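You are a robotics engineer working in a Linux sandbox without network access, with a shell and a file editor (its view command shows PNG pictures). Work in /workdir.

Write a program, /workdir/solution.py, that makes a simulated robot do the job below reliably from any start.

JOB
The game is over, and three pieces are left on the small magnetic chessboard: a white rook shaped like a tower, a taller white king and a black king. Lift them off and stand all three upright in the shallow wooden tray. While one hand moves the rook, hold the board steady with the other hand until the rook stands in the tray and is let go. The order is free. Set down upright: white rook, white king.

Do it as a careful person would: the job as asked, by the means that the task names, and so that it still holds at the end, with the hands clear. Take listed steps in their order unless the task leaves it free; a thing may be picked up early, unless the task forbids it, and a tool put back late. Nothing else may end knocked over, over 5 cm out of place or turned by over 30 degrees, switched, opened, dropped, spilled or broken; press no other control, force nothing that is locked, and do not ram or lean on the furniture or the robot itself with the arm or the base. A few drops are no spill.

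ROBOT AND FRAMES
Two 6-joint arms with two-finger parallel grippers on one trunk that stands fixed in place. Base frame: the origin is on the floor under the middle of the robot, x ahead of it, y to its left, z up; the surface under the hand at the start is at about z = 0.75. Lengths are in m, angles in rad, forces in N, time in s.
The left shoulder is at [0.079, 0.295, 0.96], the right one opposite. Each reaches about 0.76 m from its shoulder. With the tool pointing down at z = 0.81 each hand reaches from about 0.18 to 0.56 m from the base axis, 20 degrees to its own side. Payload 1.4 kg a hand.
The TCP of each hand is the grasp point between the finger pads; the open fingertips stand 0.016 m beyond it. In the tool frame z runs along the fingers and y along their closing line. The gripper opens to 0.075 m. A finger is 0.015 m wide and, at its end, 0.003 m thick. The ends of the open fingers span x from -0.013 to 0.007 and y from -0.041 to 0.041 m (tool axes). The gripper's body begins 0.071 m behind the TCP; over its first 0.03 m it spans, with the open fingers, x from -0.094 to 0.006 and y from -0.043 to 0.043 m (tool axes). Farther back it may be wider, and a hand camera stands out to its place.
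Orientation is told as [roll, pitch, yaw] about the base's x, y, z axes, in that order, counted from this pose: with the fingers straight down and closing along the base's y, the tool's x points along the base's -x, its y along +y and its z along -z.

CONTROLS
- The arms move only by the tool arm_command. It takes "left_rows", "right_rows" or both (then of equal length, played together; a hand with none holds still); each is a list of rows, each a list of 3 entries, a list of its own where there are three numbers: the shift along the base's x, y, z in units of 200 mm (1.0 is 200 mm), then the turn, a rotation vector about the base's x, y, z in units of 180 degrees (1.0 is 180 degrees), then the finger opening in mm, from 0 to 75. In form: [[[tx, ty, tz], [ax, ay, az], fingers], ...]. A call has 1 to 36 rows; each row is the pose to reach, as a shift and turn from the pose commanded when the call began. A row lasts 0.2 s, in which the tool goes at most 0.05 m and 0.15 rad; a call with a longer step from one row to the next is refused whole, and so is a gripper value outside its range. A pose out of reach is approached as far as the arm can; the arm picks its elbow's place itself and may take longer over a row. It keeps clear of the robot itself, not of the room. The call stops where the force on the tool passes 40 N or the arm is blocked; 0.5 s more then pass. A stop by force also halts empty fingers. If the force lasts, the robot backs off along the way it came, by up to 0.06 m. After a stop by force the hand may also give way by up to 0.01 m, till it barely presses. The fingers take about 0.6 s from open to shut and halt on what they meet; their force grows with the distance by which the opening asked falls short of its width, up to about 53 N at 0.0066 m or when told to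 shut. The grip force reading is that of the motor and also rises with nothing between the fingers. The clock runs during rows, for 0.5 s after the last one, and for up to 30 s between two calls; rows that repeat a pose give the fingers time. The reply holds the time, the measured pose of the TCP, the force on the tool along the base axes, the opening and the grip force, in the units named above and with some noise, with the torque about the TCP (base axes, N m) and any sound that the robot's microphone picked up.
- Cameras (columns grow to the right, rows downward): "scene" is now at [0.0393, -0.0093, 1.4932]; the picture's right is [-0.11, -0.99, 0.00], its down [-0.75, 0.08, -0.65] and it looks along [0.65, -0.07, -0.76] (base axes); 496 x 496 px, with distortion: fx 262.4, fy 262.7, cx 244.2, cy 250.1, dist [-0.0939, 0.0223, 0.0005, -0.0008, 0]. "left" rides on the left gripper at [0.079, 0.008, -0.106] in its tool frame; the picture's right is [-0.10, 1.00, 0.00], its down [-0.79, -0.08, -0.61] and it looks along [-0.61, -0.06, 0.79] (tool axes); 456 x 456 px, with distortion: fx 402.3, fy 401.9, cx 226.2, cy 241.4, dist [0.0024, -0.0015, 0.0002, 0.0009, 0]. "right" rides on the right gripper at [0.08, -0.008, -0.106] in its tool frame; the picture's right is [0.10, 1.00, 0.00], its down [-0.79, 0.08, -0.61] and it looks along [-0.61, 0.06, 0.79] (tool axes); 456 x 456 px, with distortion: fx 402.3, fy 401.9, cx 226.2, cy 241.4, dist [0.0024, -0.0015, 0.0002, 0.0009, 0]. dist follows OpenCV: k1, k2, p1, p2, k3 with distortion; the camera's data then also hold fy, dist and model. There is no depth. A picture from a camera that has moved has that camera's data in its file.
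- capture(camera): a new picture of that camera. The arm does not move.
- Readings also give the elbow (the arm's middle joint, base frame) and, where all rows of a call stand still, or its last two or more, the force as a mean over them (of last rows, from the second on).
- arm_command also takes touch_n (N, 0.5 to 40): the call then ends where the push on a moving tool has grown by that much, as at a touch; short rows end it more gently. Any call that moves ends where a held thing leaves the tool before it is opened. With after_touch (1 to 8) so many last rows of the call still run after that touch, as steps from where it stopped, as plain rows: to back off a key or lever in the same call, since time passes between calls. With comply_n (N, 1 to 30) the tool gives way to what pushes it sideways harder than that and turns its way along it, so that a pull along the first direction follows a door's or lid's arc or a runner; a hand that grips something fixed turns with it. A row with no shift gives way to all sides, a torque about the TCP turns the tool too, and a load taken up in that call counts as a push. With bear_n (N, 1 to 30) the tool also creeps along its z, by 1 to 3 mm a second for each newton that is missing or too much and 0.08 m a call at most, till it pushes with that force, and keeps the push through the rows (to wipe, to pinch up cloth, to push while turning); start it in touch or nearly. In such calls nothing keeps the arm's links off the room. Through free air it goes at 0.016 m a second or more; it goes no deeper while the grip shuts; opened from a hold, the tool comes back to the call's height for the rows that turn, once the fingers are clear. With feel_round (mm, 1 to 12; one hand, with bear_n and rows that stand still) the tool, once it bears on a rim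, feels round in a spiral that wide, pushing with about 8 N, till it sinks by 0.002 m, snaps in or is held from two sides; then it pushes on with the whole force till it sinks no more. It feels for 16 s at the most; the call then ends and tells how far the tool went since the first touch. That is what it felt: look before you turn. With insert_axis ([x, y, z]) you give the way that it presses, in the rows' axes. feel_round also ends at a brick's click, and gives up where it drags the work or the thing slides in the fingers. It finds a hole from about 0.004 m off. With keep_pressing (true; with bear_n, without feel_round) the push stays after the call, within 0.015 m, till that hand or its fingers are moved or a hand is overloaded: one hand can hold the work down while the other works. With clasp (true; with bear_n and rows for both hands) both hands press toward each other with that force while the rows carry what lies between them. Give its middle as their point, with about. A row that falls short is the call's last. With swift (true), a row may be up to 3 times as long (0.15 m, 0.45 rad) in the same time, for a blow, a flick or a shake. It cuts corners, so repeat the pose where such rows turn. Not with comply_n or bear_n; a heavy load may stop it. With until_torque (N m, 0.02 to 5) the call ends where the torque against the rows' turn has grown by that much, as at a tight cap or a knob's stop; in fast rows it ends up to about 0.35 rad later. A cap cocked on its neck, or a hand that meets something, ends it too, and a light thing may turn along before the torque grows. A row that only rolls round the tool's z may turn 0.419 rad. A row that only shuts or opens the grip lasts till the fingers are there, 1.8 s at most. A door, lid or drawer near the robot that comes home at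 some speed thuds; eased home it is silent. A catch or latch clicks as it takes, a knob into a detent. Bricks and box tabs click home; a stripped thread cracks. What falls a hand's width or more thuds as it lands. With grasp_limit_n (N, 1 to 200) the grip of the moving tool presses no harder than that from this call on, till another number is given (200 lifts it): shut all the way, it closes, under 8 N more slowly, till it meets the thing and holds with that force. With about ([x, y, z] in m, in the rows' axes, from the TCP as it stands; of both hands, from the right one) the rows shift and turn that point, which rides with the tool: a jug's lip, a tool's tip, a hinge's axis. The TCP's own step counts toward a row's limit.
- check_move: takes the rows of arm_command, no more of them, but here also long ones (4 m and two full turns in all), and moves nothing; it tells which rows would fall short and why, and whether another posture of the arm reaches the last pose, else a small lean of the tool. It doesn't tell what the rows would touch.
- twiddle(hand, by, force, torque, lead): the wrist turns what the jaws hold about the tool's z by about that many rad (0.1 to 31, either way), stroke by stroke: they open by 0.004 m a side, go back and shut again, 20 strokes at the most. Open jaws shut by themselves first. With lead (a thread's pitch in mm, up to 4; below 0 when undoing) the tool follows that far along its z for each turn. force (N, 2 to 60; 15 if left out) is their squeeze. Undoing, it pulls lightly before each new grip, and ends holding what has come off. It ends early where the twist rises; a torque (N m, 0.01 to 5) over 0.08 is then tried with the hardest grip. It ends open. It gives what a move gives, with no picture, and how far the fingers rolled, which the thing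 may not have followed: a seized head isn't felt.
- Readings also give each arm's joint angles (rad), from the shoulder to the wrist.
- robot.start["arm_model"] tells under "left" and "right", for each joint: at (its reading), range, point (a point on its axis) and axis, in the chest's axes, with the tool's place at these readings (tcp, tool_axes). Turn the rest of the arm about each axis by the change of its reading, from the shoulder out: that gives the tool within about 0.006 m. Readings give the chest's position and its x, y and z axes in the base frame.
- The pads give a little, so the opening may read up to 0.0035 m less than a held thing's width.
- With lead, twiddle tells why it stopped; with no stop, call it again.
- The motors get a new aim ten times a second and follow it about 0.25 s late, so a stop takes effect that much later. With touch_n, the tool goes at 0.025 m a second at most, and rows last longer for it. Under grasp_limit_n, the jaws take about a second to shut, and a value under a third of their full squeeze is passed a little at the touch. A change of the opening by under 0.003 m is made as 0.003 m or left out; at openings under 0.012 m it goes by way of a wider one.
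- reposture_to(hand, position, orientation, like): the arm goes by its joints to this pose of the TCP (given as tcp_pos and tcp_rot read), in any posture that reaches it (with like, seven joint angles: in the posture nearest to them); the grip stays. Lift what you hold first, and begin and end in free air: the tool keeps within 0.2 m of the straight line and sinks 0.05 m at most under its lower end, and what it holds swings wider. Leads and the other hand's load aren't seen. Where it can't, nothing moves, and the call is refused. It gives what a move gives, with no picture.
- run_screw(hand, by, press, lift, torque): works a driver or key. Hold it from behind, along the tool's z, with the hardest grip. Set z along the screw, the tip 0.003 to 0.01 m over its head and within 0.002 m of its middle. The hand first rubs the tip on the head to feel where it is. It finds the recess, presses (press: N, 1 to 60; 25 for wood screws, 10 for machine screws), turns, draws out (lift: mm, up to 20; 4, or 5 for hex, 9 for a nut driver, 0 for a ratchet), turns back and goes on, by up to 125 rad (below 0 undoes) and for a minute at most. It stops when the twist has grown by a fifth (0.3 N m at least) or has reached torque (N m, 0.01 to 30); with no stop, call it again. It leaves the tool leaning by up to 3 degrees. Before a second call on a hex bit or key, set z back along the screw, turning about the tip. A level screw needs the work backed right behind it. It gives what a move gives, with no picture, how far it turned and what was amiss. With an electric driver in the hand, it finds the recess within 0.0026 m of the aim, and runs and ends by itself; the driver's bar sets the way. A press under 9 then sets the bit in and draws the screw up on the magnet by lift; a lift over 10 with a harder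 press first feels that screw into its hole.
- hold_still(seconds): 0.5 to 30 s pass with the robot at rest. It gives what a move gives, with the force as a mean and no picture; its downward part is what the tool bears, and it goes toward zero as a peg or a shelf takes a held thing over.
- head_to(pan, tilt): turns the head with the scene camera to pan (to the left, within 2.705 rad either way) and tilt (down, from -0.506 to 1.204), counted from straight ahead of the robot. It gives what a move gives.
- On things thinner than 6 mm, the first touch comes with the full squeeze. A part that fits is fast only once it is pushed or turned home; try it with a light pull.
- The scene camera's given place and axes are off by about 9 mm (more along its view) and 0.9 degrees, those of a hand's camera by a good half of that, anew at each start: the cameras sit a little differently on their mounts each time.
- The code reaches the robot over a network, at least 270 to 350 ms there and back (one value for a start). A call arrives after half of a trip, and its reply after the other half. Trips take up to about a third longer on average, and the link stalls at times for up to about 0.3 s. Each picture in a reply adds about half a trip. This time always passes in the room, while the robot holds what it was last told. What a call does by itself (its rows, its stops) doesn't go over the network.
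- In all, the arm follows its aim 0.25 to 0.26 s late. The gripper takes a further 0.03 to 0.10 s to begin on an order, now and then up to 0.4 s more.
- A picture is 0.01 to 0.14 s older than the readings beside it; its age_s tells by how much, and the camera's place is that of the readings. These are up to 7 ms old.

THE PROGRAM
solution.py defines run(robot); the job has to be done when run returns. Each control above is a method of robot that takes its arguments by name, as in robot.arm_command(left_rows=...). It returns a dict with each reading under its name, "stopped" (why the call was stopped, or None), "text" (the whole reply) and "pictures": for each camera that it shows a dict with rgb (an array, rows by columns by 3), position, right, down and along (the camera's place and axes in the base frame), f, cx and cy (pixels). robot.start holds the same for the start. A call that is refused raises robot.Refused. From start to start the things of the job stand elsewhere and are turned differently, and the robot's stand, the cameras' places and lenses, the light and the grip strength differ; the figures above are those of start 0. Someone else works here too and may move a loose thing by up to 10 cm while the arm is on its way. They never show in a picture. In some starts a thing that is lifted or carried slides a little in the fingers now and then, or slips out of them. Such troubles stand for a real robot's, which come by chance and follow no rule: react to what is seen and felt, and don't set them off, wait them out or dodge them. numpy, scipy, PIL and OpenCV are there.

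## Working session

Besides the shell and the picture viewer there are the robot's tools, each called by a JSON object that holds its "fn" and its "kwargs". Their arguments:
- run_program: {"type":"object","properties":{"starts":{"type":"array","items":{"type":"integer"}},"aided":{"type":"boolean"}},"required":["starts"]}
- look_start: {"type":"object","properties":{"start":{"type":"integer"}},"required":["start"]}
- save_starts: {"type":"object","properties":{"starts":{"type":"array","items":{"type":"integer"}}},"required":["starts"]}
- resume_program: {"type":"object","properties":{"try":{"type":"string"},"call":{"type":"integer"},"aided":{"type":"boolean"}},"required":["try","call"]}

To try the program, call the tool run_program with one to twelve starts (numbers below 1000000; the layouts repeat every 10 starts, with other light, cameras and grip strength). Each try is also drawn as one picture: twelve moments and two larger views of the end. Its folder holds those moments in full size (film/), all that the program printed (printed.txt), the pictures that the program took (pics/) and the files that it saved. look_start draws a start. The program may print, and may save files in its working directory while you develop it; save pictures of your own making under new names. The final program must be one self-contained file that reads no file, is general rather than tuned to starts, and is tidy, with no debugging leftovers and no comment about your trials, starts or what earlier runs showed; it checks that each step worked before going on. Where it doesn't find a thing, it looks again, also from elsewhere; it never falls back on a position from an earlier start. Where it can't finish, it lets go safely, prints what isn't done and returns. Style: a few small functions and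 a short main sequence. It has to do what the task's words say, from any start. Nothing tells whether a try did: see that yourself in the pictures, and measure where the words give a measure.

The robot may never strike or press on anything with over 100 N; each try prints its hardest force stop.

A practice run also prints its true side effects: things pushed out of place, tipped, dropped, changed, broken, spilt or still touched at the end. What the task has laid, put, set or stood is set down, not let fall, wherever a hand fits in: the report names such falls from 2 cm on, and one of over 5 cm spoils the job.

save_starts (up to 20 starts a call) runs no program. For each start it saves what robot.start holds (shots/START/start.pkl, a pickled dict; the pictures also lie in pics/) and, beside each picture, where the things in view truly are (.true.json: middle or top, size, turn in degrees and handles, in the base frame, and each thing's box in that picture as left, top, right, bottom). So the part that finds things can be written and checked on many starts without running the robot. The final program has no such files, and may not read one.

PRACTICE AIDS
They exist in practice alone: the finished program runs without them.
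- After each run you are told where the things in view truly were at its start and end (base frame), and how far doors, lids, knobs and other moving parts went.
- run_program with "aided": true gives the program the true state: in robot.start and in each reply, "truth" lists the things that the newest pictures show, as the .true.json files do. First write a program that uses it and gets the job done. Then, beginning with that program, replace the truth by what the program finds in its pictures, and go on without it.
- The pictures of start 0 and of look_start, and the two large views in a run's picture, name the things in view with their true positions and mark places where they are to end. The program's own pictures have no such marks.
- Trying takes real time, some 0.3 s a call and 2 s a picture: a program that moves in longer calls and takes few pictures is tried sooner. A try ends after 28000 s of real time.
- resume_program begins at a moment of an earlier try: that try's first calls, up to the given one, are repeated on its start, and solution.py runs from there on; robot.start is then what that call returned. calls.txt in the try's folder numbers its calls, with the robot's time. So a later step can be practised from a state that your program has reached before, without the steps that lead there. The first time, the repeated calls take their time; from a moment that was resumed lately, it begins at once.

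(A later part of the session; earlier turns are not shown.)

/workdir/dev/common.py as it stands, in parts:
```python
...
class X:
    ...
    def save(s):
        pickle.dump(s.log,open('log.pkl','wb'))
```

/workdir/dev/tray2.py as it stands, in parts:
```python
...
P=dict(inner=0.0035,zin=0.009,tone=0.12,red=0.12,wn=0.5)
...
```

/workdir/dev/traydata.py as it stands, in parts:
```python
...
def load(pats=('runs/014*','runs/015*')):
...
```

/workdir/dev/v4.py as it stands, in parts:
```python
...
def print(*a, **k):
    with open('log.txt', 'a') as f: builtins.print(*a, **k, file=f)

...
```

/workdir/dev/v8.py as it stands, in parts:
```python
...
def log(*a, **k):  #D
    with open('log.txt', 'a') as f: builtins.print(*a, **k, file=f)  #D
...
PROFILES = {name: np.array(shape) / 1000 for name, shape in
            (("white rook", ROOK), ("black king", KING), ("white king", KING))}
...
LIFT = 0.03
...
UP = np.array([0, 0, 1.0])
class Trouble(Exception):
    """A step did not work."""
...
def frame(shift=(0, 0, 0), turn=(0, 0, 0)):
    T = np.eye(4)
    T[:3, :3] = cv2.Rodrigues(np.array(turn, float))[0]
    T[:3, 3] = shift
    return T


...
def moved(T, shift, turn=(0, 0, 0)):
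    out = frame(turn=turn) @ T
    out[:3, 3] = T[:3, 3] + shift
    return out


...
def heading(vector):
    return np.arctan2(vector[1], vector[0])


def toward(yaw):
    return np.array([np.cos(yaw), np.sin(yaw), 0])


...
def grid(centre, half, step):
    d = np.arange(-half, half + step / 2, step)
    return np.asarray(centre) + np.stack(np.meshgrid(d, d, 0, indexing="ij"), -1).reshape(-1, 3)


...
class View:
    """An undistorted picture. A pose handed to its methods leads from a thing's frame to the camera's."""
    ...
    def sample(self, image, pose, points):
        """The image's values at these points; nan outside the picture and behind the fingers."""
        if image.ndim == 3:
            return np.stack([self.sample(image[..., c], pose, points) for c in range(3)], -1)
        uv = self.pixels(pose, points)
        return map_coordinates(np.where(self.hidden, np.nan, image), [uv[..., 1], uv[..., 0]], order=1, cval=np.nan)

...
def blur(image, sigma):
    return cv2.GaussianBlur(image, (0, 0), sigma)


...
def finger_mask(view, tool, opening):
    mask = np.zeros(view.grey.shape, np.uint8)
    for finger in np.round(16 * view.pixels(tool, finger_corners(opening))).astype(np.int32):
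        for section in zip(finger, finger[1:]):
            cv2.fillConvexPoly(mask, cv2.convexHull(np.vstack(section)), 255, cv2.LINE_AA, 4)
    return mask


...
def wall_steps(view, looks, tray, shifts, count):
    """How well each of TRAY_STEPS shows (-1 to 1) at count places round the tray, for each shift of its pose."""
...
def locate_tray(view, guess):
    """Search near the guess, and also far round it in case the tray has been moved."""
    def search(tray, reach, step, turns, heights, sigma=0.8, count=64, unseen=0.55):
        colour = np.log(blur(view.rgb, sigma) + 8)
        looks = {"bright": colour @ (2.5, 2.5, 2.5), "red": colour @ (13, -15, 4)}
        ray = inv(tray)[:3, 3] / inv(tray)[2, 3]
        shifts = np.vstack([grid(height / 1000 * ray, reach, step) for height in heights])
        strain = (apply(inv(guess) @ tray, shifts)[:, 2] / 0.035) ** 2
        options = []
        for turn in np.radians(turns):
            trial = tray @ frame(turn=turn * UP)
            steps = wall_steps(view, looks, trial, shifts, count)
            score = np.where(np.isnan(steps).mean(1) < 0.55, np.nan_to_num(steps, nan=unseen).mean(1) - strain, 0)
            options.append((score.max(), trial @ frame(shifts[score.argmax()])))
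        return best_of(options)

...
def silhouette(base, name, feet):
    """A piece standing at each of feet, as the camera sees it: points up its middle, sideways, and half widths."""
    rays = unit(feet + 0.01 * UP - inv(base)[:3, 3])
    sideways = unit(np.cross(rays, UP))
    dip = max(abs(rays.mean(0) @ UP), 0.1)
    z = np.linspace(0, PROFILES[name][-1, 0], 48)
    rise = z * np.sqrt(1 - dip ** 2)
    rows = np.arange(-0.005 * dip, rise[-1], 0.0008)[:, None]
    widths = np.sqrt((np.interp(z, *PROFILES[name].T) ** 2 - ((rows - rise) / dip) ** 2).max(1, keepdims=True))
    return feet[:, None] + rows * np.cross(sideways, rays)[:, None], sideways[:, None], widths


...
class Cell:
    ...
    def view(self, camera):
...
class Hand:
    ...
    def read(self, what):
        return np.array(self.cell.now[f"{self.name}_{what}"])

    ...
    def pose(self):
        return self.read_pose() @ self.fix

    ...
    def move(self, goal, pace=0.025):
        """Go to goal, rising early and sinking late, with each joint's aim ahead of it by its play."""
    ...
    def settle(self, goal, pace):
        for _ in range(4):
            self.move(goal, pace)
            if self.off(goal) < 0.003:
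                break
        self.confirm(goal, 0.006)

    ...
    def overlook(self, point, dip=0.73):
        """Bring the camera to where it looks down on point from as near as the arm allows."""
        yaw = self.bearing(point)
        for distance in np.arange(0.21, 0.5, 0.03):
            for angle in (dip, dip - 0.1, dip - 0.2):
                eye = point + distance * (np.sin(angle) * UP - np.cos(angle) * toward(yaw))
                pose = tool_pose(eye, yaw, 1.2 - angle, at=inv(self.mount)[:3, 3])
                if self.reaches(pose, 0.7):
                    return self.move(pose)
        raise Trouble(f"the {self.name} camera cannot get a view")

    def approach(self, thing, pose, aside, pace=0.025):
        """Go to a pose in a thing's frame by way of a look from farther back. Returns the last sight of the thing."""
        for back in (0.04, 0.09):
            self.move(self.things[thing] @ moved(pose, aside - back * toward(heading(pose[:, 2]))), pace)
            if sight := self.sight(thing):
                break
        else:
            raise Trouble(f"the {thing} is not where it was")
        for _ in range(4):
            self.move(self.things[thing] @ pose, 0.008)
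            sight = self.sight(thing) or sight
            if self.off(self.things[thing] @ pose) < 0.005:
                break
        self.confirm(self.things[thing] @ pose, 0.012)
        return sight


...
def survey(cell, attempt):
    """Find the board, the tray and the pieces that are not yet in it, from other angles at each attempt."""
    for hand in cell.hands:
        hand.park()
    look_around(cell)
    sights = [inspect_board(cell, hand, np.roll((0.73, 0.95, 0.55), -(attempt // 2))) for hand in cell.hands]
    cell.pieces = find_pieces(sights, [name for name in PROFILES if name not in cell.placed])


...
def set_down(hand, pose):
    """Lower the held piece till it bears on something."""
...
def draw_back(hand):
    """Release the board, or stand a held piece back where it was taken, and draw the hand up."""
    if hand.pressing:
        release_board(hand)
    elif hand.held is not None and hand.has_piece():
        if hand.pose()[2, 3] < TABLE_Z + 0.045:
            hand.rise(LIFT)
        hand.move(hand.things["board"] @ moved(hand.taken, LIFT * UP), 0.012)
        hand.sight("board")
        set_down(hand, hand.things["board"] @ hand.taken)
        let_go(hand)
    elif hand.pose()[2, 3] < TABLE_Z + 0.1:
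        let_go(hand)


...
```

View /tmp/a.png

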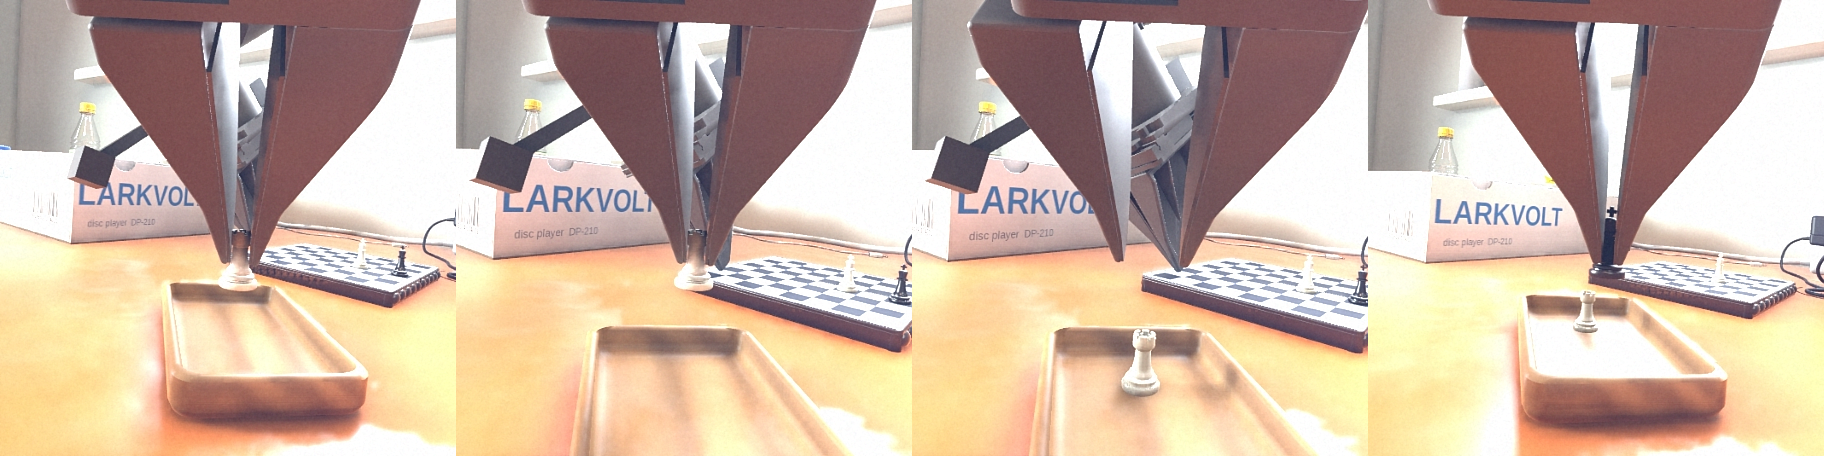

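```bash
cd /workdir; cat > dev/t54.py <<'E'
# collect tray views
import pickle,glob,numpy as np,sys
out=[]
for f in sorted(glob.glob('runs/*/debug.pkl')):
    if int(f[5:8])<12 or int(f[5:8])==22: continue
    for i,d in enumerate(pickle.load(open(f,'rb'))):
        tag=d.get('tag','')
        if d['camera']!='scene' and (tag=='approach/place' or tag.startswith('not_standing')):
            out.append(dict(run=f[5:].split('/')[0],i=i,camera=d['camera'],picture=d['picture'],mount=d['mount'],pose=d['pose'],things=d['things'],seen=d.get('seen'),tag=tag,opening=d['now'][d['camera']+'_opening']))
pickle.dump(out,open('/tmp/trays.pkl','wb'))
print(len(out),len({o['run'] for o in out}),sum(o['seen'] is None for o in out))
for o in out:
    if o['seen'] is None: print(o['run'],o['i'],end='; ')
E
python3 dev/t54.py
cat > dev/t55.py <<'E'
import pickle,numpy as np,sys,collections
sys.path.insert(0,'dev'); import v8 as S, cv2
from numpy.linalg import inv
S.log=lambda *a,**k:None
O=pickle.load(open('/tmp/trays.pkl','rb'))
R=collections.defaultdict(list)
for o in O:
    if o['seen'] is None: continue
    v=S.View(o['picture']); v.hidden=cv2.dilate(S.finger_mask(v,o['mount'],o['opening']),np.ones((7,7)))>0
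    colour=np.log(S.blur(v.rgb,0.8)+8); looks={"bright":colour@(2.5,2.5,2.5),"red":colour@(13,-15,4)}
    all_=S.TRAY_STEPS; row=[]
    for st in all_:
        S.TRAY_STEPS=[st]; row.append(np.nanmean(S.wall_steps(v,looks,o['seen'],np.zeros((1,3)),64)))
    S.TRAY_STEPS=all_
    clip=np.nanmean(v.sample((v.rgb[...,0]>250)*1.0,o['seen'],S.grid((0,0,0.004),0.05,0.005)))
    R[o['run'][4:]+o['camera'][0]].append(row+[clip])
rows=sorted(((np.nanmean(np.array(r)[:,:7]),k,np.nanmean(r,0),len(r)) for k,r in R.items()),key=lambda t:t[0])
for m,k,r,n in rows[:14]+rows[-2:]: print(k,n,round(m,2),r.round(2))
print(sorted([round(r[7],2) for m,k,r,n in rows])[::-1][:30],len(rows))
E
python3 dev/t55.py 2>/dev/null
```

```text
638 64 26
015_start22 25; 015_start22 37; 015_start22 49; 015_start22 61; 015_start24 14; 015_start24 26; 015_start24 62; 015_start24 71; 015_start24 83; 015_start24 95; 015_start24 107; 015_start25 36; 015_start41 16; 027_start138 76; 027_start138 77; 027_start138 89; 027_start138 90; 027_start138 102; 027_start138 103; 027_start138 115; 027_start138 116; 028_start213 14; 028_start213 16; 028_start213 20; 028_start213 27; 028_start213 28; start115l 1 0.34 [-0.59  0.09  0.75  0.55  0.47  0.42  0.68  0.  ]
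start214l 1 0.4 [-0.04  0.07  0.69  0.6   0.51  0.38  0.57  0.  ]
start215l 1 0.41 [-0.13 -0.03  0.87  0.48  0.55  0.41  0.76  0.  ]
start23l 2 0.47 [0.1  0.54 0.81 0.05 0.38 0.43 0.99 0.  ]
start33l 2 0.51 [-0.26 -0.13  0.55  0.57  0.95  0.91  0.99  0.  ]
start30r 2 0.54 [ 0.54 -0.47  0.71  0.28  0.91  0.9   0.86  0.03]
start28r 6 0.56 [0.59 0.07 0.36 0.31 0.87 0.88 0.82 0.  ]
start213r 2 0.56 [ 0.8   0.44  0.6   0.67  0.9   0.86 -0.35  0.65]
start0l 6 0.56 [-0.22  0.41  0.45  0.64  0.91  0.85  0.88  0.05]
start22l 6 0.63 [0.43 0.32 0.84 0.47 0.71 0.76 0.88 0.  ]
start1l 4 0.64 [0.44 0.35 0.58 0.6  0.81 0.73 0.95 0.  ]
start125l 1 0.65 [0.63 0.55 0.32 0.56 0.91 0.83 0.78 0.  ]
start219l 4 0.66 [0.52 0.55 0.89 0.51 0.67 0.61 0.9  0.  ]
start138l 1 0.66 [ 0.98 -0.38  0.3   0.83  0.99  0.97  0.96  0.  ]
start101r 4 0.92 [0.99 0.1  0.99 0.74 0.99 0.99 0.99 0.04]
start46r 3 0.93 [0.99 0.9  0.97 0.79 0.96 0.97 0.93 0.  ]
[np.float64(0.65), np.float64(0.19), np.float64(0.13), np.float64(0.13), np.float64(0.1), np.float64(0.09), np.float64(0.07), np.float64(0.06), np.float64(0.06), np.float64(0.05), np.float64(0.05), np.float64(0.05), np.float64(0.04), np.float64(0.04), np.float64(0.04), np.float64(0.03), np.float64(0.03), np.float64(0.03), np.float64(0.03), np.float64(0.02), np.float64(0.02), np.float64(0.01), np.float64(0.01), np.float64(0.01), np.float64(0.01), np.float64(0.01), np.float64(0.01), np.float64(0.01), np.float64(0.01), np.float64(0.01)] 113
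```

```bash
cd /workdir; cp dev/v8.py dev/v9.py; python3 - <<'E'
p='dev/v9.py'; s=open(p).read()
def rep(old,new):
    global s
    assert s.count(old)==1,(old,s.count(old)); s=s.replace(old,new)
rep('''        colour = np.log(blur(view.rgb, sigma) + 8)
        looks = {"bright": colour @ (2.5, 2.5, 2.5), "red": colour @ (13, -15, 4)}
''','''        colour = np.log(blur(view.rgb, sigma) + 8)
        overexposed = colour[..., 0] > np.log(255)
        looks = {"bright": colour @ (2.5, 2.5, 2.5), "red": np.where(overexposed, np.nan, colour @ (13, -15, 4))}
''')
open(p,'w').write(s)
E
cat > dev/t56.py <<'E'
import pickle,numpy as np,sys,importlib,re,time
sys.path.insert(0,'dev'); import cv2
from numpy.linalg import inv,norm
from multiprocessing import Pool
cv2.setNumThreads(1)
O=pickle.load(open('/tmp/trays.pkl','rb'))
mods={m:importlib.import_module(m) for m in sys.argv[1].split(',')}
gains=eval(sys.argv[2])
def one(a):
    k,m,g=a; o=O[k]; S=mods[m]; L=[]; S.log=lambda *a,**kw:L.append(a[0])
    pic=dict(o['picture']); pic['rgb']=np.uint8((pic['rgb']*g).clip(0,255))
    v=S.View(pic); v.hidden=cv2.dilate(S.finger_mask(v,o['mount'],o['opening']),np.ones((7,7)))>0
    guess=o['mount']@inv(o['pose'])@o['things']['tray'] if o['seen'] is None else o['seen']@S.frame((0.004,-0.003,0),(0,0,0.04))
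    t=S.locate_tray(v,guess); sc=max(float(x.split()[1]) for x in L)
    err=np.nan if t is None or o['seen'] is None else norm((inv(o['seen'])@t)[:2,3])*1000
    clip=np.nanmean(v.sample((v.rgb[...,0]>250)*1.0,guess,S.grid((0,0,0.004),0.05,0.005)))
    return sc,err,clip
if __name__=='__main__':
    idx=[k for k,o in enumerate(O) if o['seen'] is not None and o['tag']=='approach/place'][::int(sys.argv[3])]
    bad=[k for k,o in enumerate(O) if o['run']=='028_start213' and o['seen'] is None]
    with Pool(2) as P:
        for m in mods: print(m,'213',[r[0] for r in P.map(one,[(k,m,1) for k in bad])])
        for g in gains:
            for m in mods:
                R=np.array(P.map(one,[(k,m,g) for k in idx]))
                print(m,g,len(R),'score',np.percentile(R[:,0],[0,5,25,50]).round(2),'lost',(R[:,0]<=0.57).sum(),'err',np.nanpercentile(R[:,1],[50,90,100]).round(1),'clip',np.nanpercentile(R[:,2],[50,90]).round(2),flush=True)
E
time OMP_NUM_THREADS=1 python3 dev/t56.py v8,v9 "[1,1.35,1.7]" 7 2>/dev/null
```

```text
v8 213 [0.54, 0.52, 0.48, 0.52, 0.5]
v9 213 [0.67, 0.48, 0.39, 0.68, 0.68]
v8 1 58 score [0.67 0.69 0.73 0.78] lost 0 err [0.4 1.8 4.8] clip [0.   0.02]
v9 1 58 score [0.67 0.69 0.73 0.78] lost 0 err [0.4 1.9 4.8] clip [0.   0.02]
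v8 1.35 58 score [0.57 0.62 0.71 0.74] lost 1 err [0.6 1.6 3.8] clip [0.12 0.4 ]
v9 1.35 58 score [0.58 0.64 0.71 0.74] lost 0 err [0.7 1.9 2.9] clip [0.12 0.4 ]
v8 1.7 58 score [0.26 0.46 0.55 0.61] lost 19 err [0.6 1.7 3.6] clip [0.43 0.7 ]
v9 1.7 58 score [0.5  0.56 0.67 0.7 ] lost 5 err [ 0.5  2.9 17.1] clip [0.43 0.7 ]
real	4m34.322s
user	7m56.246s
sys	0m13.087s
```

```bash
cd /workdir; python3 - <<'E'
import pickle,numpy as np,glob,collections
from PIL import Image
D=pickle.load(open('runs/028_start213/debug.pkl','rb'))
L=[]
for i,d in enumerate(D):
    n=d['now']
    if 236<n['time_s']<262: print(i,d['camera'],d.get('tag'),n['time_s'],'seen' in d,n['left_tcp_pos'],n['left_joint angles']); L.append(d)
Image.fromarray(np.hstack([d['picture']['rgb'][::-1,::-1] for d in L[-2:]])).save('/tmp/a.png')
E=collections.defaultdict(list)
for f in sorted(glob.glob('runs/*/debug.pkl')):
    if int(f[5:8])<15 or int(f[5:8]) in (22,26): continue
    lay=int(f.split('start')[1].split('/')[0])%10
    for d in pickle.load(open(f,'rb')):
        if d.get('tag','') in('transfer/bring_to_tray','is_holding_board/hold_board'): E[lay,d['tag'][:2]].append(d['now'][d['camera']+'_joint angles'][3])
for k in sorted(E): print(k,len(E[k]),np.sort(E[k])[:8].round(2))
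E
```

```text
36 left approach/pick 238.1 True [0.6791, 0.0254, 0.8382] [0.405, 1.084, 0.0, 1.091, -0.094, 1.529, 0.023]
37 left approach/pick 242.9 True [0.7139, 0.007, 0.8181] [0.41, 1.382, 0.0, 0.567, 0.136, 1.529, 0.031]
38 left approach/pick 245.6 True [0.7119, 0.0048, 0.8175] [0.414, 1.375, 0.0, 0.583, 0.129, 1.531, 0.04]
39 left approach/pick 248.2 True [0.712, 0.0043, 0.8161] [0.414, 1.382, 0.0, 0.574, 0.131, 1.527, 0.038]
40 left approach/pick 251.0 True [0.7149, 0.0044, 0.8227] [0.412, 1.372, 0.0, 0.583, 0.113, 1.529, 0.038]
41 left transfer/bring_to_tray 259.4 False [0.715, 0.0059, 0.7944] [0.408, 1.426, 0.0, 0.586, 0.058, 1.525, 0.037]
(0, 'is') 4 [1.64 1.64 1.64 1.64]
(0, 'tr') 24 [0.92 0.92 0.92 0.92 0.94 0.95 0.95 0.95]
(1, 'is') 8 [1.06 1.06 1.06 1.07 1.07 1.07 1.08 1.09]
(1, 'tr') 42 [0.52 0.54 0.57 0.58 0.58 0.59 0.59 0.59]
(2, 'is') 7 [1.24 1.24 1.24 1.24 1.25 1.25 1.26]
(2, 'tr') 48 [0.74 0.78 0.78 0.8  0.8  0.8  0.8  0.81]
(3, 'is') 8 [0.79 0.79 0.79 0.8  0.81 0.81 0.82 0.82]
(3, 'tr') 49 [0.42 0.45 0.5  0.5  0.53 0.53 0.54 0.54]
(4, 'is') 7 [1.72 1.76 1.76 1.77 1.77 1.77 1.77]
(4, 'tr') 47 [0.9  0.92 0.93 0.94 0.94 0.95 0.95 0.97]
(5, 'is') 7 [1.87 1.87 1.87 1.87 1.87 1.88 1.89]
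(5, 'tr') 42 [0.92 0.94 0.94 0.94 0.96 0.97 0.98 0.99]
(6, 'is') 4 [1.66 1.66 1.66 1.69]
(6, 'tr') 24 [0.86 0.86 0.88 0.89 0.89 0.91 0.91 0.92]
(7, 'is') 6 [1.92 1.92 1.93 1.94 1.94 1.94]
(7, 'tr') 30 [0.92 0.92 0.94 0.95 0.96 0.97 0.97 0.98]
(8, 'is') 13 [1.98 1.99 2.01 2.02 2.02 2.02 2.02 2.02]
(8, 'tr') 72 [0.91 0.94 0.94 0.95 0.96 0.96 0.96 0.96]
(9, 'is') 4 [1.2  1.22 1.23 1.23]
(9, 'tr') 24 [0.82 0.84 0.85 0.85 0.85 0.87 0.88 0.88]
```

View /tmp/a.png

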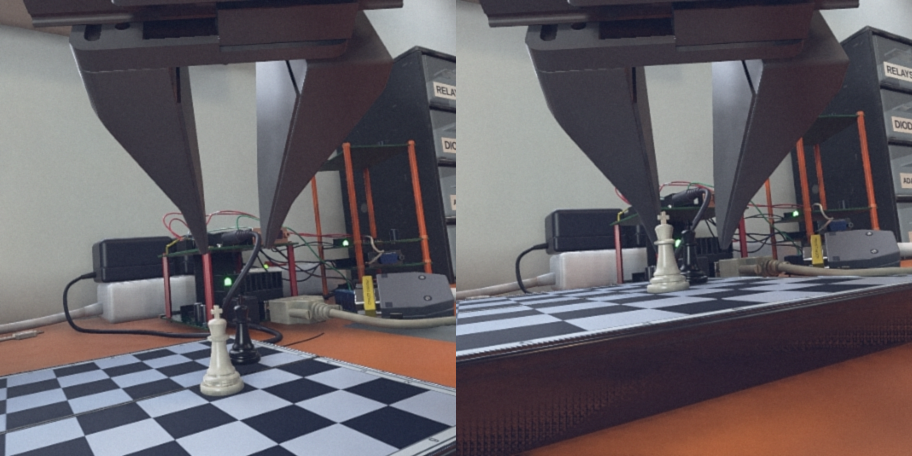

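```bash
cd /workdir; cat > dev/t57.py <<'E'
import pickle,numpy as np,glob,sys
for f in sorted(sum((glob.glob(f'runs/{p}*/debug.pkl') for p in sys.argv[1:]),[])):
    last=None; out=[]
    for d in pickle.load(open(f,'rb')):
        b=[t for t in d.get('truth') or [] if t['name']=='folding chessboard']
        if not b: continue
        c=np.array(b[0]['centre'][:2])*1000
        if last is not None and abs(c-last).max()>0.7: out.append(f"{prev}>{d.get('tag','scene').split('/')[0][:8]}{(c-last).round().astype(int).tolist()}")
        last=c; prev=d.get('tag','scene').split('/')[0][:8]
    print(f[5:17],*out)
E
python3 dev/t57.py 028 025_start113 025_start102; sed -n '/^pieces/,/PICK/p' runs/028_start213/log.txt | head -16 | cut -c1-170
```

```text
025_start102 approach>is_holdi[2, -1]
025_start113 approach>is_holdi[5, -2] approach>approach[1, 0] transfer>transfer[0, -1] is_holdi>approach[1, 0] transfer>transfer[0, -1]
028_start210 approach>is_holdi[3, -1] transfer>transfer[1, 1] transfer>transfer[-1, -2]
028_start211 approach>is_holdi[2, 0] is_holdi>approach[0, -1] transfer>transfer[1, 2] transfer>transfer[1, 0] transfer>transfer[0, 2]
028_start212 approach>is_holdi[3, -1] transfer>approach[0, -1] is_holdi>approach[1, 0] transfer>transfer[1, 0] transfer>transfer[1, -1]
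028_start213 approach>is_holdi[2, -1] approach>approach[1, 0] transfer>transfer[1, 1] transfer>approach[0, -1] is_holdi>approach[1, 0] transfer>transfer[3, 1] draw_bac>draw_bac[-1, 0] draw_bac>draw_bac[2, 1] transfer>transfer[0, 1]
028_start214 approach>is_holdi[2, -1] is_holdi>approach[1, -1]
028_start215 approach>is_holdi[1, -1] is_holdi>approach[1, 0] transfer>transfer[-1, 1] transfer>transfer[0, 1]
028_start216 approach>is_holdi[1, 0] is_holdi>approach[0, -1] approach>transfer[1, 0] transfer>transfer[1, 1] transfer>transfer[-1, -2]
028_start217 approach>is_holdi[1, 0] approach>place[1, 0]
028_start218 approach>is_holdi[1, -1] is_holdi>approach[1, 0] transfer>transfer[1, -1] transfer>transfer[0, -1] transfer>transfer[1, 0]
028_start219 approach>is_holdi[2, -1] is_holdi>approach[1, 0] transfer>transfer[1, -1] approach>place[0, -1] transfer>transfer[1, 0] transfer>transfer[2, 3]
pieces {'white king': (0.69, [-7.6, -23.2]), 'black king': (0.26, [-8.0, -54.4]), 'white rook': (0.45, [-53.6, -54.0])} [1.33, 1.4]
   gap 28.3
  t=42.0 left move [ 313.8 -176.6 -144.4] miss [-0.8 -0.9  0.3] F [4.5, -0.7, -0.1] op 0.0
[fit 0.90]   sight left board dz 0.3 [-0.2 -0.5] moved [ 0.7 -1.7] -0.6 crept 0.6
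  t=46.3 left move [ 36.2 -20.2 -20. ] miss [-1.1 -2.4 -2.9] F [3.0, -0.8, 0.1] op 0.0
[fit 0.86]   sight left board dz -0.5 [ 0. -0.] moved [-0.8 -1.5] -0.1 crept 0.3
  t=50.3 left move [ -1.8  -3.8 -32.4] miss [-0.8 -1.5 -1.8] F [-15.1, 2.5, 1.8] op 0.0
  press 4 moved [ 0.2 -0.3 -2.1] [0.9, -0.38, 4.59]
  press 8 moved [ 0.8 -0.4 -2.1] [-8.75, 2.4, 9.22]
   TRUTH white rook [648.  -5. 770. -99.   0.]
   TRUTH folding chessboard [668.  49. 755. -90.   0.]
   TRUTH black king [694.  -5. 773. -90.   0.]
   TRUTH white king [694.  26. 773. -90.   0.]
[fit 0.00][fit 0.84]   sight left board dz 3.9 [-0.2 -0.2] moved [ 2.6 -0.1] -0.1 crept 0.5
   tip on board [-40.7  54.8   1.5] [-6.9  2.2  9.6]
PICK white rook right 48.0
```

```bash
cd /workdir; python3 - <<'E'
import re,glob,numpy as np
A=[]
for f in sorted(glob.glob('runs/*/log.txt')):
    if int(f[5:8])<15: continue
    for m in re.finditer(r'grip (\d+) [\d.]+ [\d.-]+ \[([^\]]*)\]',open(f).read()):
        v=np.array(m[2].split(),float); A.append(np.linalg.norm(v))
        if A[-1]>3.5: print(f,m[1],v)
print(len(A),np.percentile(A,[50,90,99]))
p='dev/v9.py'; s=open(p).read()
def rep(old,new):
    global s
    assert s.count(old)==1,(old,s.count(old)); s=s.replace(old,new)
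rep('''    widths = np.sqrt((np.interp(z, *PROFILES[name].T) ** 2 - ((rows - rise) / dip) ** 2).max(1, keepdims=True))
''','''    chords = np.interp(z, *PROFILES[name].T) ** 2 - ((rows - rise) / dip) ** 2
    widths = np.sqrt(chords.max(1, keepdims=True, initial=0))
''')
rep('''            for angle in (dip, dip - 0.1, dip - 0.2):
''','''            for angle in np.arange(dip, 0.5, -0.1):
''')
rep('(0.73, 0.95, 0.55)','(0.73, 0.95, 0.6)')
old=s[s.index('    def approach(self'):s.index('        for _ in range(4):\n            self.move(self.things[thing] @ pose, 0.008)')]
rep(old,'''    def search(self, thing, pose, pace):
        """Look for a thing from behind a pose in its frame, then from farther back, then from above."""
        for back in (0.04, 0.09):
            self.move(self.things[thing] @ moved(pose, -back * toward(heading(pose[:, 2]))), pace)
            if sight := self.sight(thing):
                return sight
        self.overlook(self.things[thing][:3, 3])
        if sight := self.sight(thing):
            return sight
        raise Trouble(f"the {thing} is not where it was")

    def approach(self, thing, pose, aside, pace=0.025):
        """Go to a pose in a thing's frame by way of a look from beside it. Returns the last sight of the thing."""
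        sight = self.search(thing, moved(pose, aside), pace)
''')
rep('''        hand.move(hand.things["board"] @ moved(hand.taken, LIFT * UP), 0.012)
        hand.sight("board")
        set_down(hand, hand.things["board"] @ hand.taken)
''','''        hand.approach("board", moved(hand.taken, LIFT * UP), 0.02 * UP, 0.012)
        hand.settle(hand.things["board"] @ hand.taken, 0.006)
''')
open(p,'w').write(s)
E
```

```text
runs/015_start22/log.txt 18 [-1.9 -0.8 -4.2]
runs/015_start25/log.txt 0 [-3.1 -1.6 -1.7]
runs/015_start33/log.txt 0 [0.6 1.  6.3]
runs/017_start41/log.txt 0 [ 2.4 -0.8  4. ]
runs/020_start51/log.txt 0 [ 2.6 -1.   3.1]
runs/020_start53/log.txt 0 [ 2.1 -0.3  2.8]
runs/020_start58/log.txt 0 [2.6 2.7 2.8]
runs/022_start100/log.txt 0 [3.5 2.1 2.7]
runs/022_start109/log.txt 0 [2.1 2.1 2.3]
runs/024_start102/log.txt 0 [ 1.5 -1.9  3. ]
runs/024_start108/log.txt 0 [3.1 2.3 2.5]
runs/024_start111/log.txt 0 [2.2 0.8 4. ]
runs/025_start102/log.txt 0 [2.7 0.7 2.4]
runs/025_start102/log.txt 0 [ 2.6 -1.3  3. ]
runs/028_start211/log.txt 0 [ 2.1 -0.9  3.1]
runs/028_start213/log.txt 18 [-12.3  -5.4 -39.5]
runs/028_start213/log.txt 0 [ 3.8 -1.7  6.6]
469 [0.51961524 2.20090815 4.69601544]
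```

```bash
cd /workdir; python3 - <<'E'
import pickle,numpy as np,glob,collections
E=collections.defaultdict(list)
for f in sorted(glob.glob('runs/*/debug.pkl')):
    if int(f[5:8]) not in (17,20,28): continue
    lay=int(f.split('start')[1].split('/')[0])%10
    for d in pickle.load(open(f,'rb')):
        if d.get('tag','')=='place/transfer': E[lay].append(d['now'][d['camera']+'_joint angles'][3])
for k in sorted(E): print(k,len(E[k]),np.sort(E[k])[:8].round(2))
E
cp dev/v9.py solution.py; cat >> solution.py <<'E'

_place = place
_done = set()
def place(cell, hand, name):
    if name not in _done and name != 'white king':
        _done.add(name)
        hand.overlook(hand.things['tray'][:3, 3]); hand.sight('tray')
        raise Trouble('injected')
    if name == 'white king' and name not in _done:
        _done.add(name)
        sight, calls = hand.sight, []
        def blind(thing):
            calls.append(1)
            return sight(thing) if len(calls) == 3 or len(calls) > 5 else None
        hand.sight = blind
    return _place(cell, hand, name)
E
```

```text
0 27 [1.58 1.58 1.58 1.58 1.58 1.58 1.59 1.6 ]
1 27 [1.56 1.57 1.57 1.75 1.75 1.75 1.77 1.78]
2 36 [1.51 1.51 1.51 1.52 1.52 1.52 1.52 1.52]
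3 24 [1.55 1.56 1.56 1.56 1.56 1.56 1.58 1.59]
4 36 [2.17 2.17 2.17 2.17 2.17 2.17 2.17 2.18]
5 27 [2.58 2.58 2.59 2.59 2.59 2.59 2.59 2.59]
6 27 [1.84 1.84 1.84 1.9  1.9  1.9  1.93 1.93]
7 36 [1.91 1.91 1.91 1.92 1.92 1.92 1.94 1.94]
8 27 [1.78 1.79 1.79 1.79 1.79 1.79 1.8  1.8 ]
9 27 [1.96 1.97 1.97 1.98 1.98 1.98 1.99 1.99]
```

{"fn": "run_program", "kwargs": {"starts": [213,211,215], "aided": true}}

```text
start 213: the program ran to its end; ended at 472 s after 183 calls; force stops 0; side effects: none; picture: runs/029_start213/film.png
truly, at the start (base frame, m): white rook middle [0.646, -0.004, 0.77], turned -98.0 degrees; folding chessboard middle [0.666, 0.05, 0.755], turned -90.0 degrees; piece tray top [0.513, 0.01, 0.754], turned -131.0 degrees; black king middle [0.692, -0.004, 0.773], turned -90.0 degrees; white king middle [0.692, 0.027, 0.773], turned -90.0 degrees; wooden piece tray middle [0.513, 0.01, 0.757], turned -131.0 degrees; far chessboard half middle [0.735, 0.05, 0.758], turned to -0.0 degrees (shut 180.0, open 0.0); chess clock middle [0.595, -0.37, 0.773], turned -90.0 degrees; white serial lead middle [0.687, -0.228, 0.755]
truly, at the end (base frame, m): white rook middle [0.53, 0.033, 0.763], turned -83.0 degrees; folding chessboard middle [0.683, 0.047, 0.755], turned -89.0 degrees; piece tray top [0.515, 0.011, 0.754], turned -131.0 degrees; black king middle [0.516, 0.014, 0.766], turned -80.0 degrees; white king middle [0.496, -0.009, 0.766], turned -104.0 degrees; clock start and pause key middle [0.565, -0.352, 0.767], slid to -0.0 (shut 0.0, open 0.002); clock lever middle [0.608, -0.37, 0.8], turned to 3.5 degrees (shut -4.0, open 4.0); chess clock middle [0.595, -0.37, 0.773], turned -90.0 degrees; wooden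 piece tray middle [0.515, 0.011, 0.757], turned -131.0 degrees; white jack plug middle [0.665, -0.314, 0.754], turned 9.0 degrees; white serial lead middle [0.687, -0.228, 0.755]
truly, parts that move: far chessboard half turns from 180 (shut) to 0 (open) degrees: -0 at the start, -0 to -0 on the way, -0 at the end; clock lever turns from -4 (shut) to 4 (open) degrees: 3.5 at the start, 3.5 to 3.5 on the way, 3.5 at the end; clock start and pause key slides from 0 (shut) to 2 (open) mm: -0 at the start, -0 to -0 on the way, -0 at the end; clock plus one minute key slides from 0 (shut) to 2 (open) mm: -0 at the start, -0 to -0 on the way, -0 at the end; clock reset key slides from 0 (shut) to 2 (open) mm: -0 at the start, -0 to -0 on the way, -0 at the end; carton lid turns from 0 (shut) to 150 (open) degrees: -0 at the start, -0 to -0 on the way, -0 at the end
white rook: injected
black king: injected
All three pieces stand in the tray.

start 211: the program ran to its end; ended at 450 s after 191 calls; force stops 0; side effects: none; picture: runs/029_start211/film.png
truly, at the start (base frame, m): white rook middle [0.646, 0.096, 0.77], turned -98.0 degrees; folding chessboard middle [0.666, 0.15, 0.755], turned -90.0 degrees; piece tray top [0.478, -0.063, 0.754], turned -158.0 degrees; black king middle [0.692, 0.096, 0.773], turned -90.0 degrees; white king middle [0.692, 0.127, 0.773], turned -90.0 degrees; wooden piece tray middle [0.478, -0.063, 0.757], turned -158.0 degrees; clock lever middle [0.608, -0.27, 0.8], turned to 3.5 degrees (shut -4.0, open 4.0); chess clock middle [0.595, -0.27, 0.773], turned -90.0 degrees; white jack plug middle [0.665, -0.214, 0.754], turned 9.0 degrees; white serial lead middle [0.687, -0.128, 0.755]; far chessboard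 half middle [0.735, 0.15, 0.758], turned to -0.0 degrees (shut 180.0, open 0.0)
truly, at the end (base frame, m): white rook middle [0.498, -0.055, 0.763], turned -105.0 degrees; folding chessboard middle [0.674, 0.151, 0.755], turned -89.0 degrees; piece tray top [0.478, -0.063, 0.754], turned -158.0 degrees; black king middle [0.476, -0.065, 0.766], turned -77.0 degrees; white king middle [0.454, -0.075, 0.766], turned -132.0 degrees; clock reset key middle [0.565, -0.3, 0.767], slid to -0.0 (shut 0.0, open 0.002); clock plus one minute key middle [0.565, -0.276, 0.767], slid to -0.0 (shut 0.0, open 0.002); clock lever middle [0.608, -0.27, 0.8], turned to 3.5 degrees (shut -4.0, open 4.0); chess clock middle [0.595, -0.27, 0.773], turned -90.0 degrees; wooden piece tray middle [0.478, -0.063, 0.757], turned -158.0 degrees; kitchen scale tare button middle [0.569, -0.525, 0.769], slid to -0.0 (shut 0.0, open 0.002); kitchen scale middle [0.655, -0.47, 0.759], turned -90.0 degrees
truly, parts that move: clock lever turns from -4 (shut) to 4 (open) degrees: 3.5 at the start, 3.5 to 3.5 on the way, 3.5 at the end; far chessboard half turns from 180 (shut) to 0 (open) degrees: -0 at the start, -0 to -0 on the way, -0 at the end; carton lid turns from 0 (shut) to 150 (open) degrees: -0 at the start, -0 to -0 on the way, -0 at the end; clock reset key slides from 0 (shut) to 2 (open) mm: -0 at the start, -0 to -0 on the way, -0 at the end; clock plus one minute key slides from 0 (shut) to 2 (open) mm: -0 at the start, -0 to -0 on the way, -0 at the end; clock start and pause key slides from 0 (shut) to 2 (open) mm: -0 at the start, -0 to -0 on the way, -0 at the end; tester ping key slides from 0 (shut) to 2 (open) mm: -0 at the start, -0 to -0 on the way, -0 at the end;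 tester clear key slides from 0 (shut) to 2 (open) mm: -0 at the start, -0 to -0 on the way, -0 at the end
white rook: injected
black king: injected
All three pieces stand in the tray.

start 215: the program ran to its end; ended at 430 s after 172 calls; force stops 0; side effects: none; picture: runs/029_start215/film.png
truly, at the start (base frame, m): white rook middle [0.496, -0.004, 0.77], turned -98.0 degrees; folding chessboard middle [0.516, 0.05, 0.755], turned -90.0 degrees; piece tray top [0.337, -0.188, 0.754], turned -70.0 degrees; wooden piece tray middle [0.337, -0.188, 0.757], turned -70.0 degrees; far chessboard half middle [0.585, 0.05, 0.758], turned to -0.0 degrees (shut 180.0, open 0.0); clock start and pause key middle [0.415, -0.352, 0.767], slid to -0.0 (shut 0.0, open 0.002); clock lever middle [0.458, -0.37, 0.8], turned to 3.5 degrees (shut -4.0, open 4.0); carton lid middle [0.599, 0.374, 0.833], turned to -0.0 degrees (shut 0.0, open 150.0); white serial lead middle [0.537, -0.228, 0.755]; chess clock middle [0.445, -0.37, 0.773], turned -90.0 degrees; white carton middle [0.599, 0.38, 0.791], turned -90.0 degrees; thin wire offcut middle [0.64, -0.036, 0.75]; grey serial plug middle [0.606, -0.148, 0.766], turned -47.0 degrees; round power plug middle [0.679, -0.054, 0.814], turned -90.0 degrees; beige serial lead middle [0.608, -0.184, 0.754]; yellow gender changer middle [0.637, -0.12, 0.766], turned -47.0 degrees
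truly, at the end (base frame, m): white rook middle [0.328, -0.161, 0.763], turned -100.0 degrees; folding chessboard middle [0.519, 0.054, 0.755], turned -91.0 degrees; piece tray top [0.337, -0.188, 0.754], turned -70.0 degrees; black king middle [0.337, -0.187, 0.766], turned -92.0 degrees; white king middle [0.345, -0.213, 0.766], turned -108.0 degrees; clock start and pause key middle [0.415, -0.352, 0.767], slid to -0.0 (shut 0.0, open 0.002); clock lever middle [0.458, -0.37, 0.8], turned to 3.5 degrees (shut -4.0, open 4.0); clock plus one minute key middle [0.415, -0.376, 0.767], slid to -0.0 (shut 0.0, open 0.002); wooden piece tray middle [0.337, -0.188, 0.757], turned -70.0 degrees; clock reset key middle [0.415, -0.4, 0.767], slid to -0.0 (shut 0.0, open 0.002); chess clock middle [0.445, -0.37, 0.773], turned -90.0 degrees; white jack plug middle [0.515, -0.314, 0.754], turned 9.0 degrees; white serial lead middle [0.537, -0.228, 0.755]; carton lid middle [0.599, 0.374, 0.833], turned to -0.0 degrees (shut 0.0, open 150.0); tester ping key middle [0.597, -0.334, 0.777], slid to -0.0 (shut 0.0, open 0.002); tester clear key middle [0.597, -0.376, 0.777], slid to -0.0 (shut 0.0, open 0.002)
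truly, parts that move: far chessboard half turns from 180 (shut) to 0 (open) degrees: -0 at the start, -0 to -0 on the way, -0 at the end; clock start and pause key slides from 0 (shut) to 2 (open) mm: -0 at the start, -0 to -0 on the way, -0 at the end; clock lever turns from -4 (shut) to 4 (open) degrees: 3.5 at the start, 3.5 to 3.5 on the way, 3.5 at the end; carton lid turns from 0 (shut) to 150 (open) degrees: -0 at the start, -0 to -0 on the way, -0 at the end; clock plus one minute key slides from 0 (shut) to 2 (open) mm: -0 at the start, -0 to -0 on the way, -0 at the end; clock reset key slides from 0 (shut) to 2 (open) mm: -0 at the start, -0 to -0 on the way, -0 at the end; tester ping key slides from 0 (shut) to 2 (open) mm: -0 at the start, -0 to -0 on the way, -0 at the end; tester clear key slides from 0 (shut) to 2 (open) mm: -0 at the start, -0 to -0 on the way, -0 at the end
white rook: injected
black king: injected
All three pieces stand in the tray.
```

{"fn": "save_starts", "kwargs": {"starts": [400,401,402,403,404,405,406,407,408,409,410,411,412,413,414,415,416,417,418,419]}}

```text
shots/400: start.pkl, pics/000_scene.true.json, pics/000_right.true.json, pics/000_left.true.json
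shots/401: start.pkl, pics/000_scene.true.json, pics/000_right.true.json, pics/000_left.true.json
shots/402: start.pkl, pics/000_scene.true.json, pics/000_right.true.json, pics/000_left.true.json
shots/403: start.pkl, pics/000_scene.true.json, pics/000_right.true.json, pics/000_left.true.json
shots/404: start.pkl, pics/000_scene.true.json, pics/000_right.true.json, pics/000_left.true.json
shots/405: start.pkl, pics/000_scene.true.json, pics/000_right.true.json, pics/000_left.true.json
shots/406: start.pkl, pics/000_scene.true.json, pics/000_right.true.json, pics/000_left.true.json
shots/407: start.pkl, pics/000_scene.true.json, pics/000_right.true.json, pics/000_left.true.json
shots/408: start.pkl, pics/000_scene.true.json, pics/000_right.true.json, pics/000_left.true.json
shots/409: start.pkl, pics/000_scene.true.json, pics/000_right.true.json, pics/000_left.true.json
shots/410: start.pkl, pics/000_scene.true.json, pics/000_right.true.json, pics/000_left.true.json
shots/411: start.pkl, pics/000_scene.true.json, pics/000_right.true.json, pics/000_left.true.json
shots/412: start.pkl, pics/000_scene.true.json, pics/000_right.true.json, pics/000_left.true.json
shots/413: start.pkl, pics/000_scene.true.json, pics/000_right.true.json, pics/000_left.true.json
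shots/414: start.pkl, pics/000_scene.true.json, pics/000_right.true.json, pics/000_left.true.json
shots/415: start.pkl, pics/000_scene.true.json, pics/000_right.true.json, pics/000_left.true.json
shots/416: start.pkl, pics/000_scene.true.json, pics/000_right.true.json, pics/000_left.true.json
shots/417: start.pkl, pics/000_scene.true.json, pics/000_right.true.json, pics/000_left.true.json
shots/418: start.pkl, pics/000_scene.true.json, pics/000_right.true.json, pics/000_left.true.json
shots/419: start.pkl, pics/000_scene.true.json, pics/000_right.true.json, pics/000_left.true.json
```

{"fn": "save_starts", "kwargs": {"starts": [420,421,422,423,424,425,426,427,428,429,430,431,432,433,434,435,436,437,438,213]}}

```text
shots/420: start.pkl, pics/000_scene.true.json, pics/000_right.true.json, pics/000_left.true.json
shots/421: start.pkl, pics/000_scene.true.json, pics/000_right.true.json, pics/000_left.true.json
shots/422: start.pkl, pics/000_scene.true.json, pics/000_right.true.json, pics/000_left.true.json
shots/423: start.pkl, pics/000_scene.true.json, pics/000_right.true.json, pics/000_left.true.json
shots/424: start.pkl, pics/000_scene.true.json, pics/000_right.true.json, pics/000_left.true.json
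shots/425: start.pkl, pics/000_scene.true.json, pics/000_right.true.json, pics/000_left.true.json
shots/426: start.pkl, pics/000_scene.true.json, pics/000_right.true.json, pics/000_left.true.json
shots/427: start.pkl, pics/000_scene.true.json, pics/000_right.true.json, pics/000_left.true.json
shots/428: start.pkl, pics/000_scene.true.json, pics/000_right.true.json, pics/000_left.true.json
shots/429: start.pkl, pics/000_scene.true.json, pics/000_right.true.json, pics/000_left.true.json
shots/430: start.pkl, pics/000_scene.true.json, pics/000_right.true.json, pics/000_left.true.json
shots/431: start.pkl, pics/000_scene.true.json, pics/000_right.true.json, pics/000_left.true.json
shots/432: start.pkl, pics/000_scene.true.json, pics/000_right.true.json, pics/000_left.true.json
shots/433: start.pkl, pics/000_scene.true.json, pics/000_right.true.json, pics/000_left.true.json
shots/434: start.pkl, pics/000_scene.true.json, pics/000_right.true.json, pics/000_left.true.json
shots/435: start.pkl, pics/000_scene.true.json, pics/000_right.true.json, pics/000_left.true.json
shots/436: start.pkl, pics/000_scene.true.json, pics/000_right.true.json, pics/000_left.true.json
shots/437: start.pkl, pics/000_scene.true.json, pics/000_right.true.json, pics/000_left.true.json
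shots/438: start.pkl, pics/000_scene.true.json, pics/000_right.true.json, pics/000_left.true.json
shots/213: start.pkl, pics/000_scene.true.json, pics/000_right.true.json, pics/000_left.true.json
```

```bash
cd /workdir; cat > dev/t58.py <<'E'
import pickle,glob,numpy as np,cv2,os
ran={int(f.split('start')[1]) for f in glob.glob('runs/*') if int(f[5:8])>=12}
R=[]
for f in glob.glob('shots/*/start.pkl'):
    s=int(f.split('/')[1]); P=pickle.load(open(f,'rb'))['pictures']
    for c in ('left','right'):
        im=P[c]['rgb'].astype(np.float32); g=im.mean(2)
        hf=abs(g-cv2.GaussianBlur(g,(0,0),1))
        fing=im[420:450,60:150].reshape(-1,3).mean(0)
        R.append((s,c,g.mean(),(im[...,0]>250).mean(),np.median(hf),np.percentile(hf,98)/g.mean()*100,np.log(im[...,0].mean()/im[...,2].mean()),np.log(im[...,1].mean()**2/im[...,0].mean()/im[...,2].mean())))
names=['mean','clip','noise','sharp','warm','green']
print(len(R),[r for r in R if r[0]==213])
for k,n in enumerate(names):
    S=sorted(R,key=lambda r:r[2+k]); f=lambda r:f"{r[0]}{r[1][0]}{'*' if r[0] in ran else ''}:{r[2+k]:.2f}"
    print(n,'med %.2f'%S[len(S)//2][2+k],'low',*map(f,S[:7]),'| high',*map(f,S[::-1][:9]))
E
python3 dev/t58.py
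```

```text
256 [(213, 'left', np.float32(148.62967), np.float64(0.027316097260695598), np.float32(0.76103973), np.float32(9.073222), np.float32(0.40320563), np.float32(-0.13316675)), (213, 'right', np.float32(194.25905), np.float64(0.682344567559249), np.float32(0.84467316), np.float32(10.740291), np.float32(0.22767657), np.float32(0.056565743))]
mean med 126.72 low 136r:84.92 427r:85.92 107l*:87.96 409r:89.46 102r*:91.86 127r*:93.16 135r:93.30 | high 428l:202.91 213r*:194.26 406l:176.04 122l:176.01 150l:172.14 3l:167.83 133r:167.35 429l:164.17 400l:162.07
clip med 0.00 low 3r:0.00 417l:0.00 138l*:0.00 405l:0.00 102l*:0.00 102r*:0.00 162l:0.00 | high 428l:0.69 213r*:0.68 406l:0.61 122l:0.58 133r:0.53 415l:0.50 150l:0.49 429l:0.46 37r:0.41
noise med 0.70 low 113l*:0.33 422r:0.35 122l:0.37 35l:0.38 159l:0.38 431r:0.38 172l:0.38 | high 100l*:1.34 424l:1.34 123l:1.33 35r:1.32 136l:1.31 160r:1.30 436r:1.27 5r*:1.26 403r:1.25
sharp med 11.11 low 422r:5.20 421r:5.47 149r:5.67 402r:5.89 431l:6.04 9r*:6.06 122r:6.16 | high 107l*:21.12 405l:21.09 5r*:20.88 424l:20.69 127l*:20.35 138l*:20.26 435r:20.20 407l:19.60 0l*:19.55
warm med 0.42 low 117r:0.09 100l*:0.17 150l:0.18 423l:0.19 400l:0.19 428l:0.20 423r:0.20 | high 36l:0.77 0l*:0.69 113r*:0.66 162r:0.64 113l*:0.63 163r:0.63 146r:0.61 102r*:0.61 0r*:0.61
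green med -0.14 low 36l:-0.26 0l*:-0.25 14l:-0.25 127l*:-0.23 409l:-0.22 136r:-0.21 6r*:-0.21 | high 428l:0.06 213r*:0.06 150l:0.03 122l:0.01 415l:-0.01 133r:-0.04 131r:-0.05 3l:-0.06 133l:-0.06
```

```bash
cd /workdir; cp dev/v9.py solution.py
```

```text
(no output)
```

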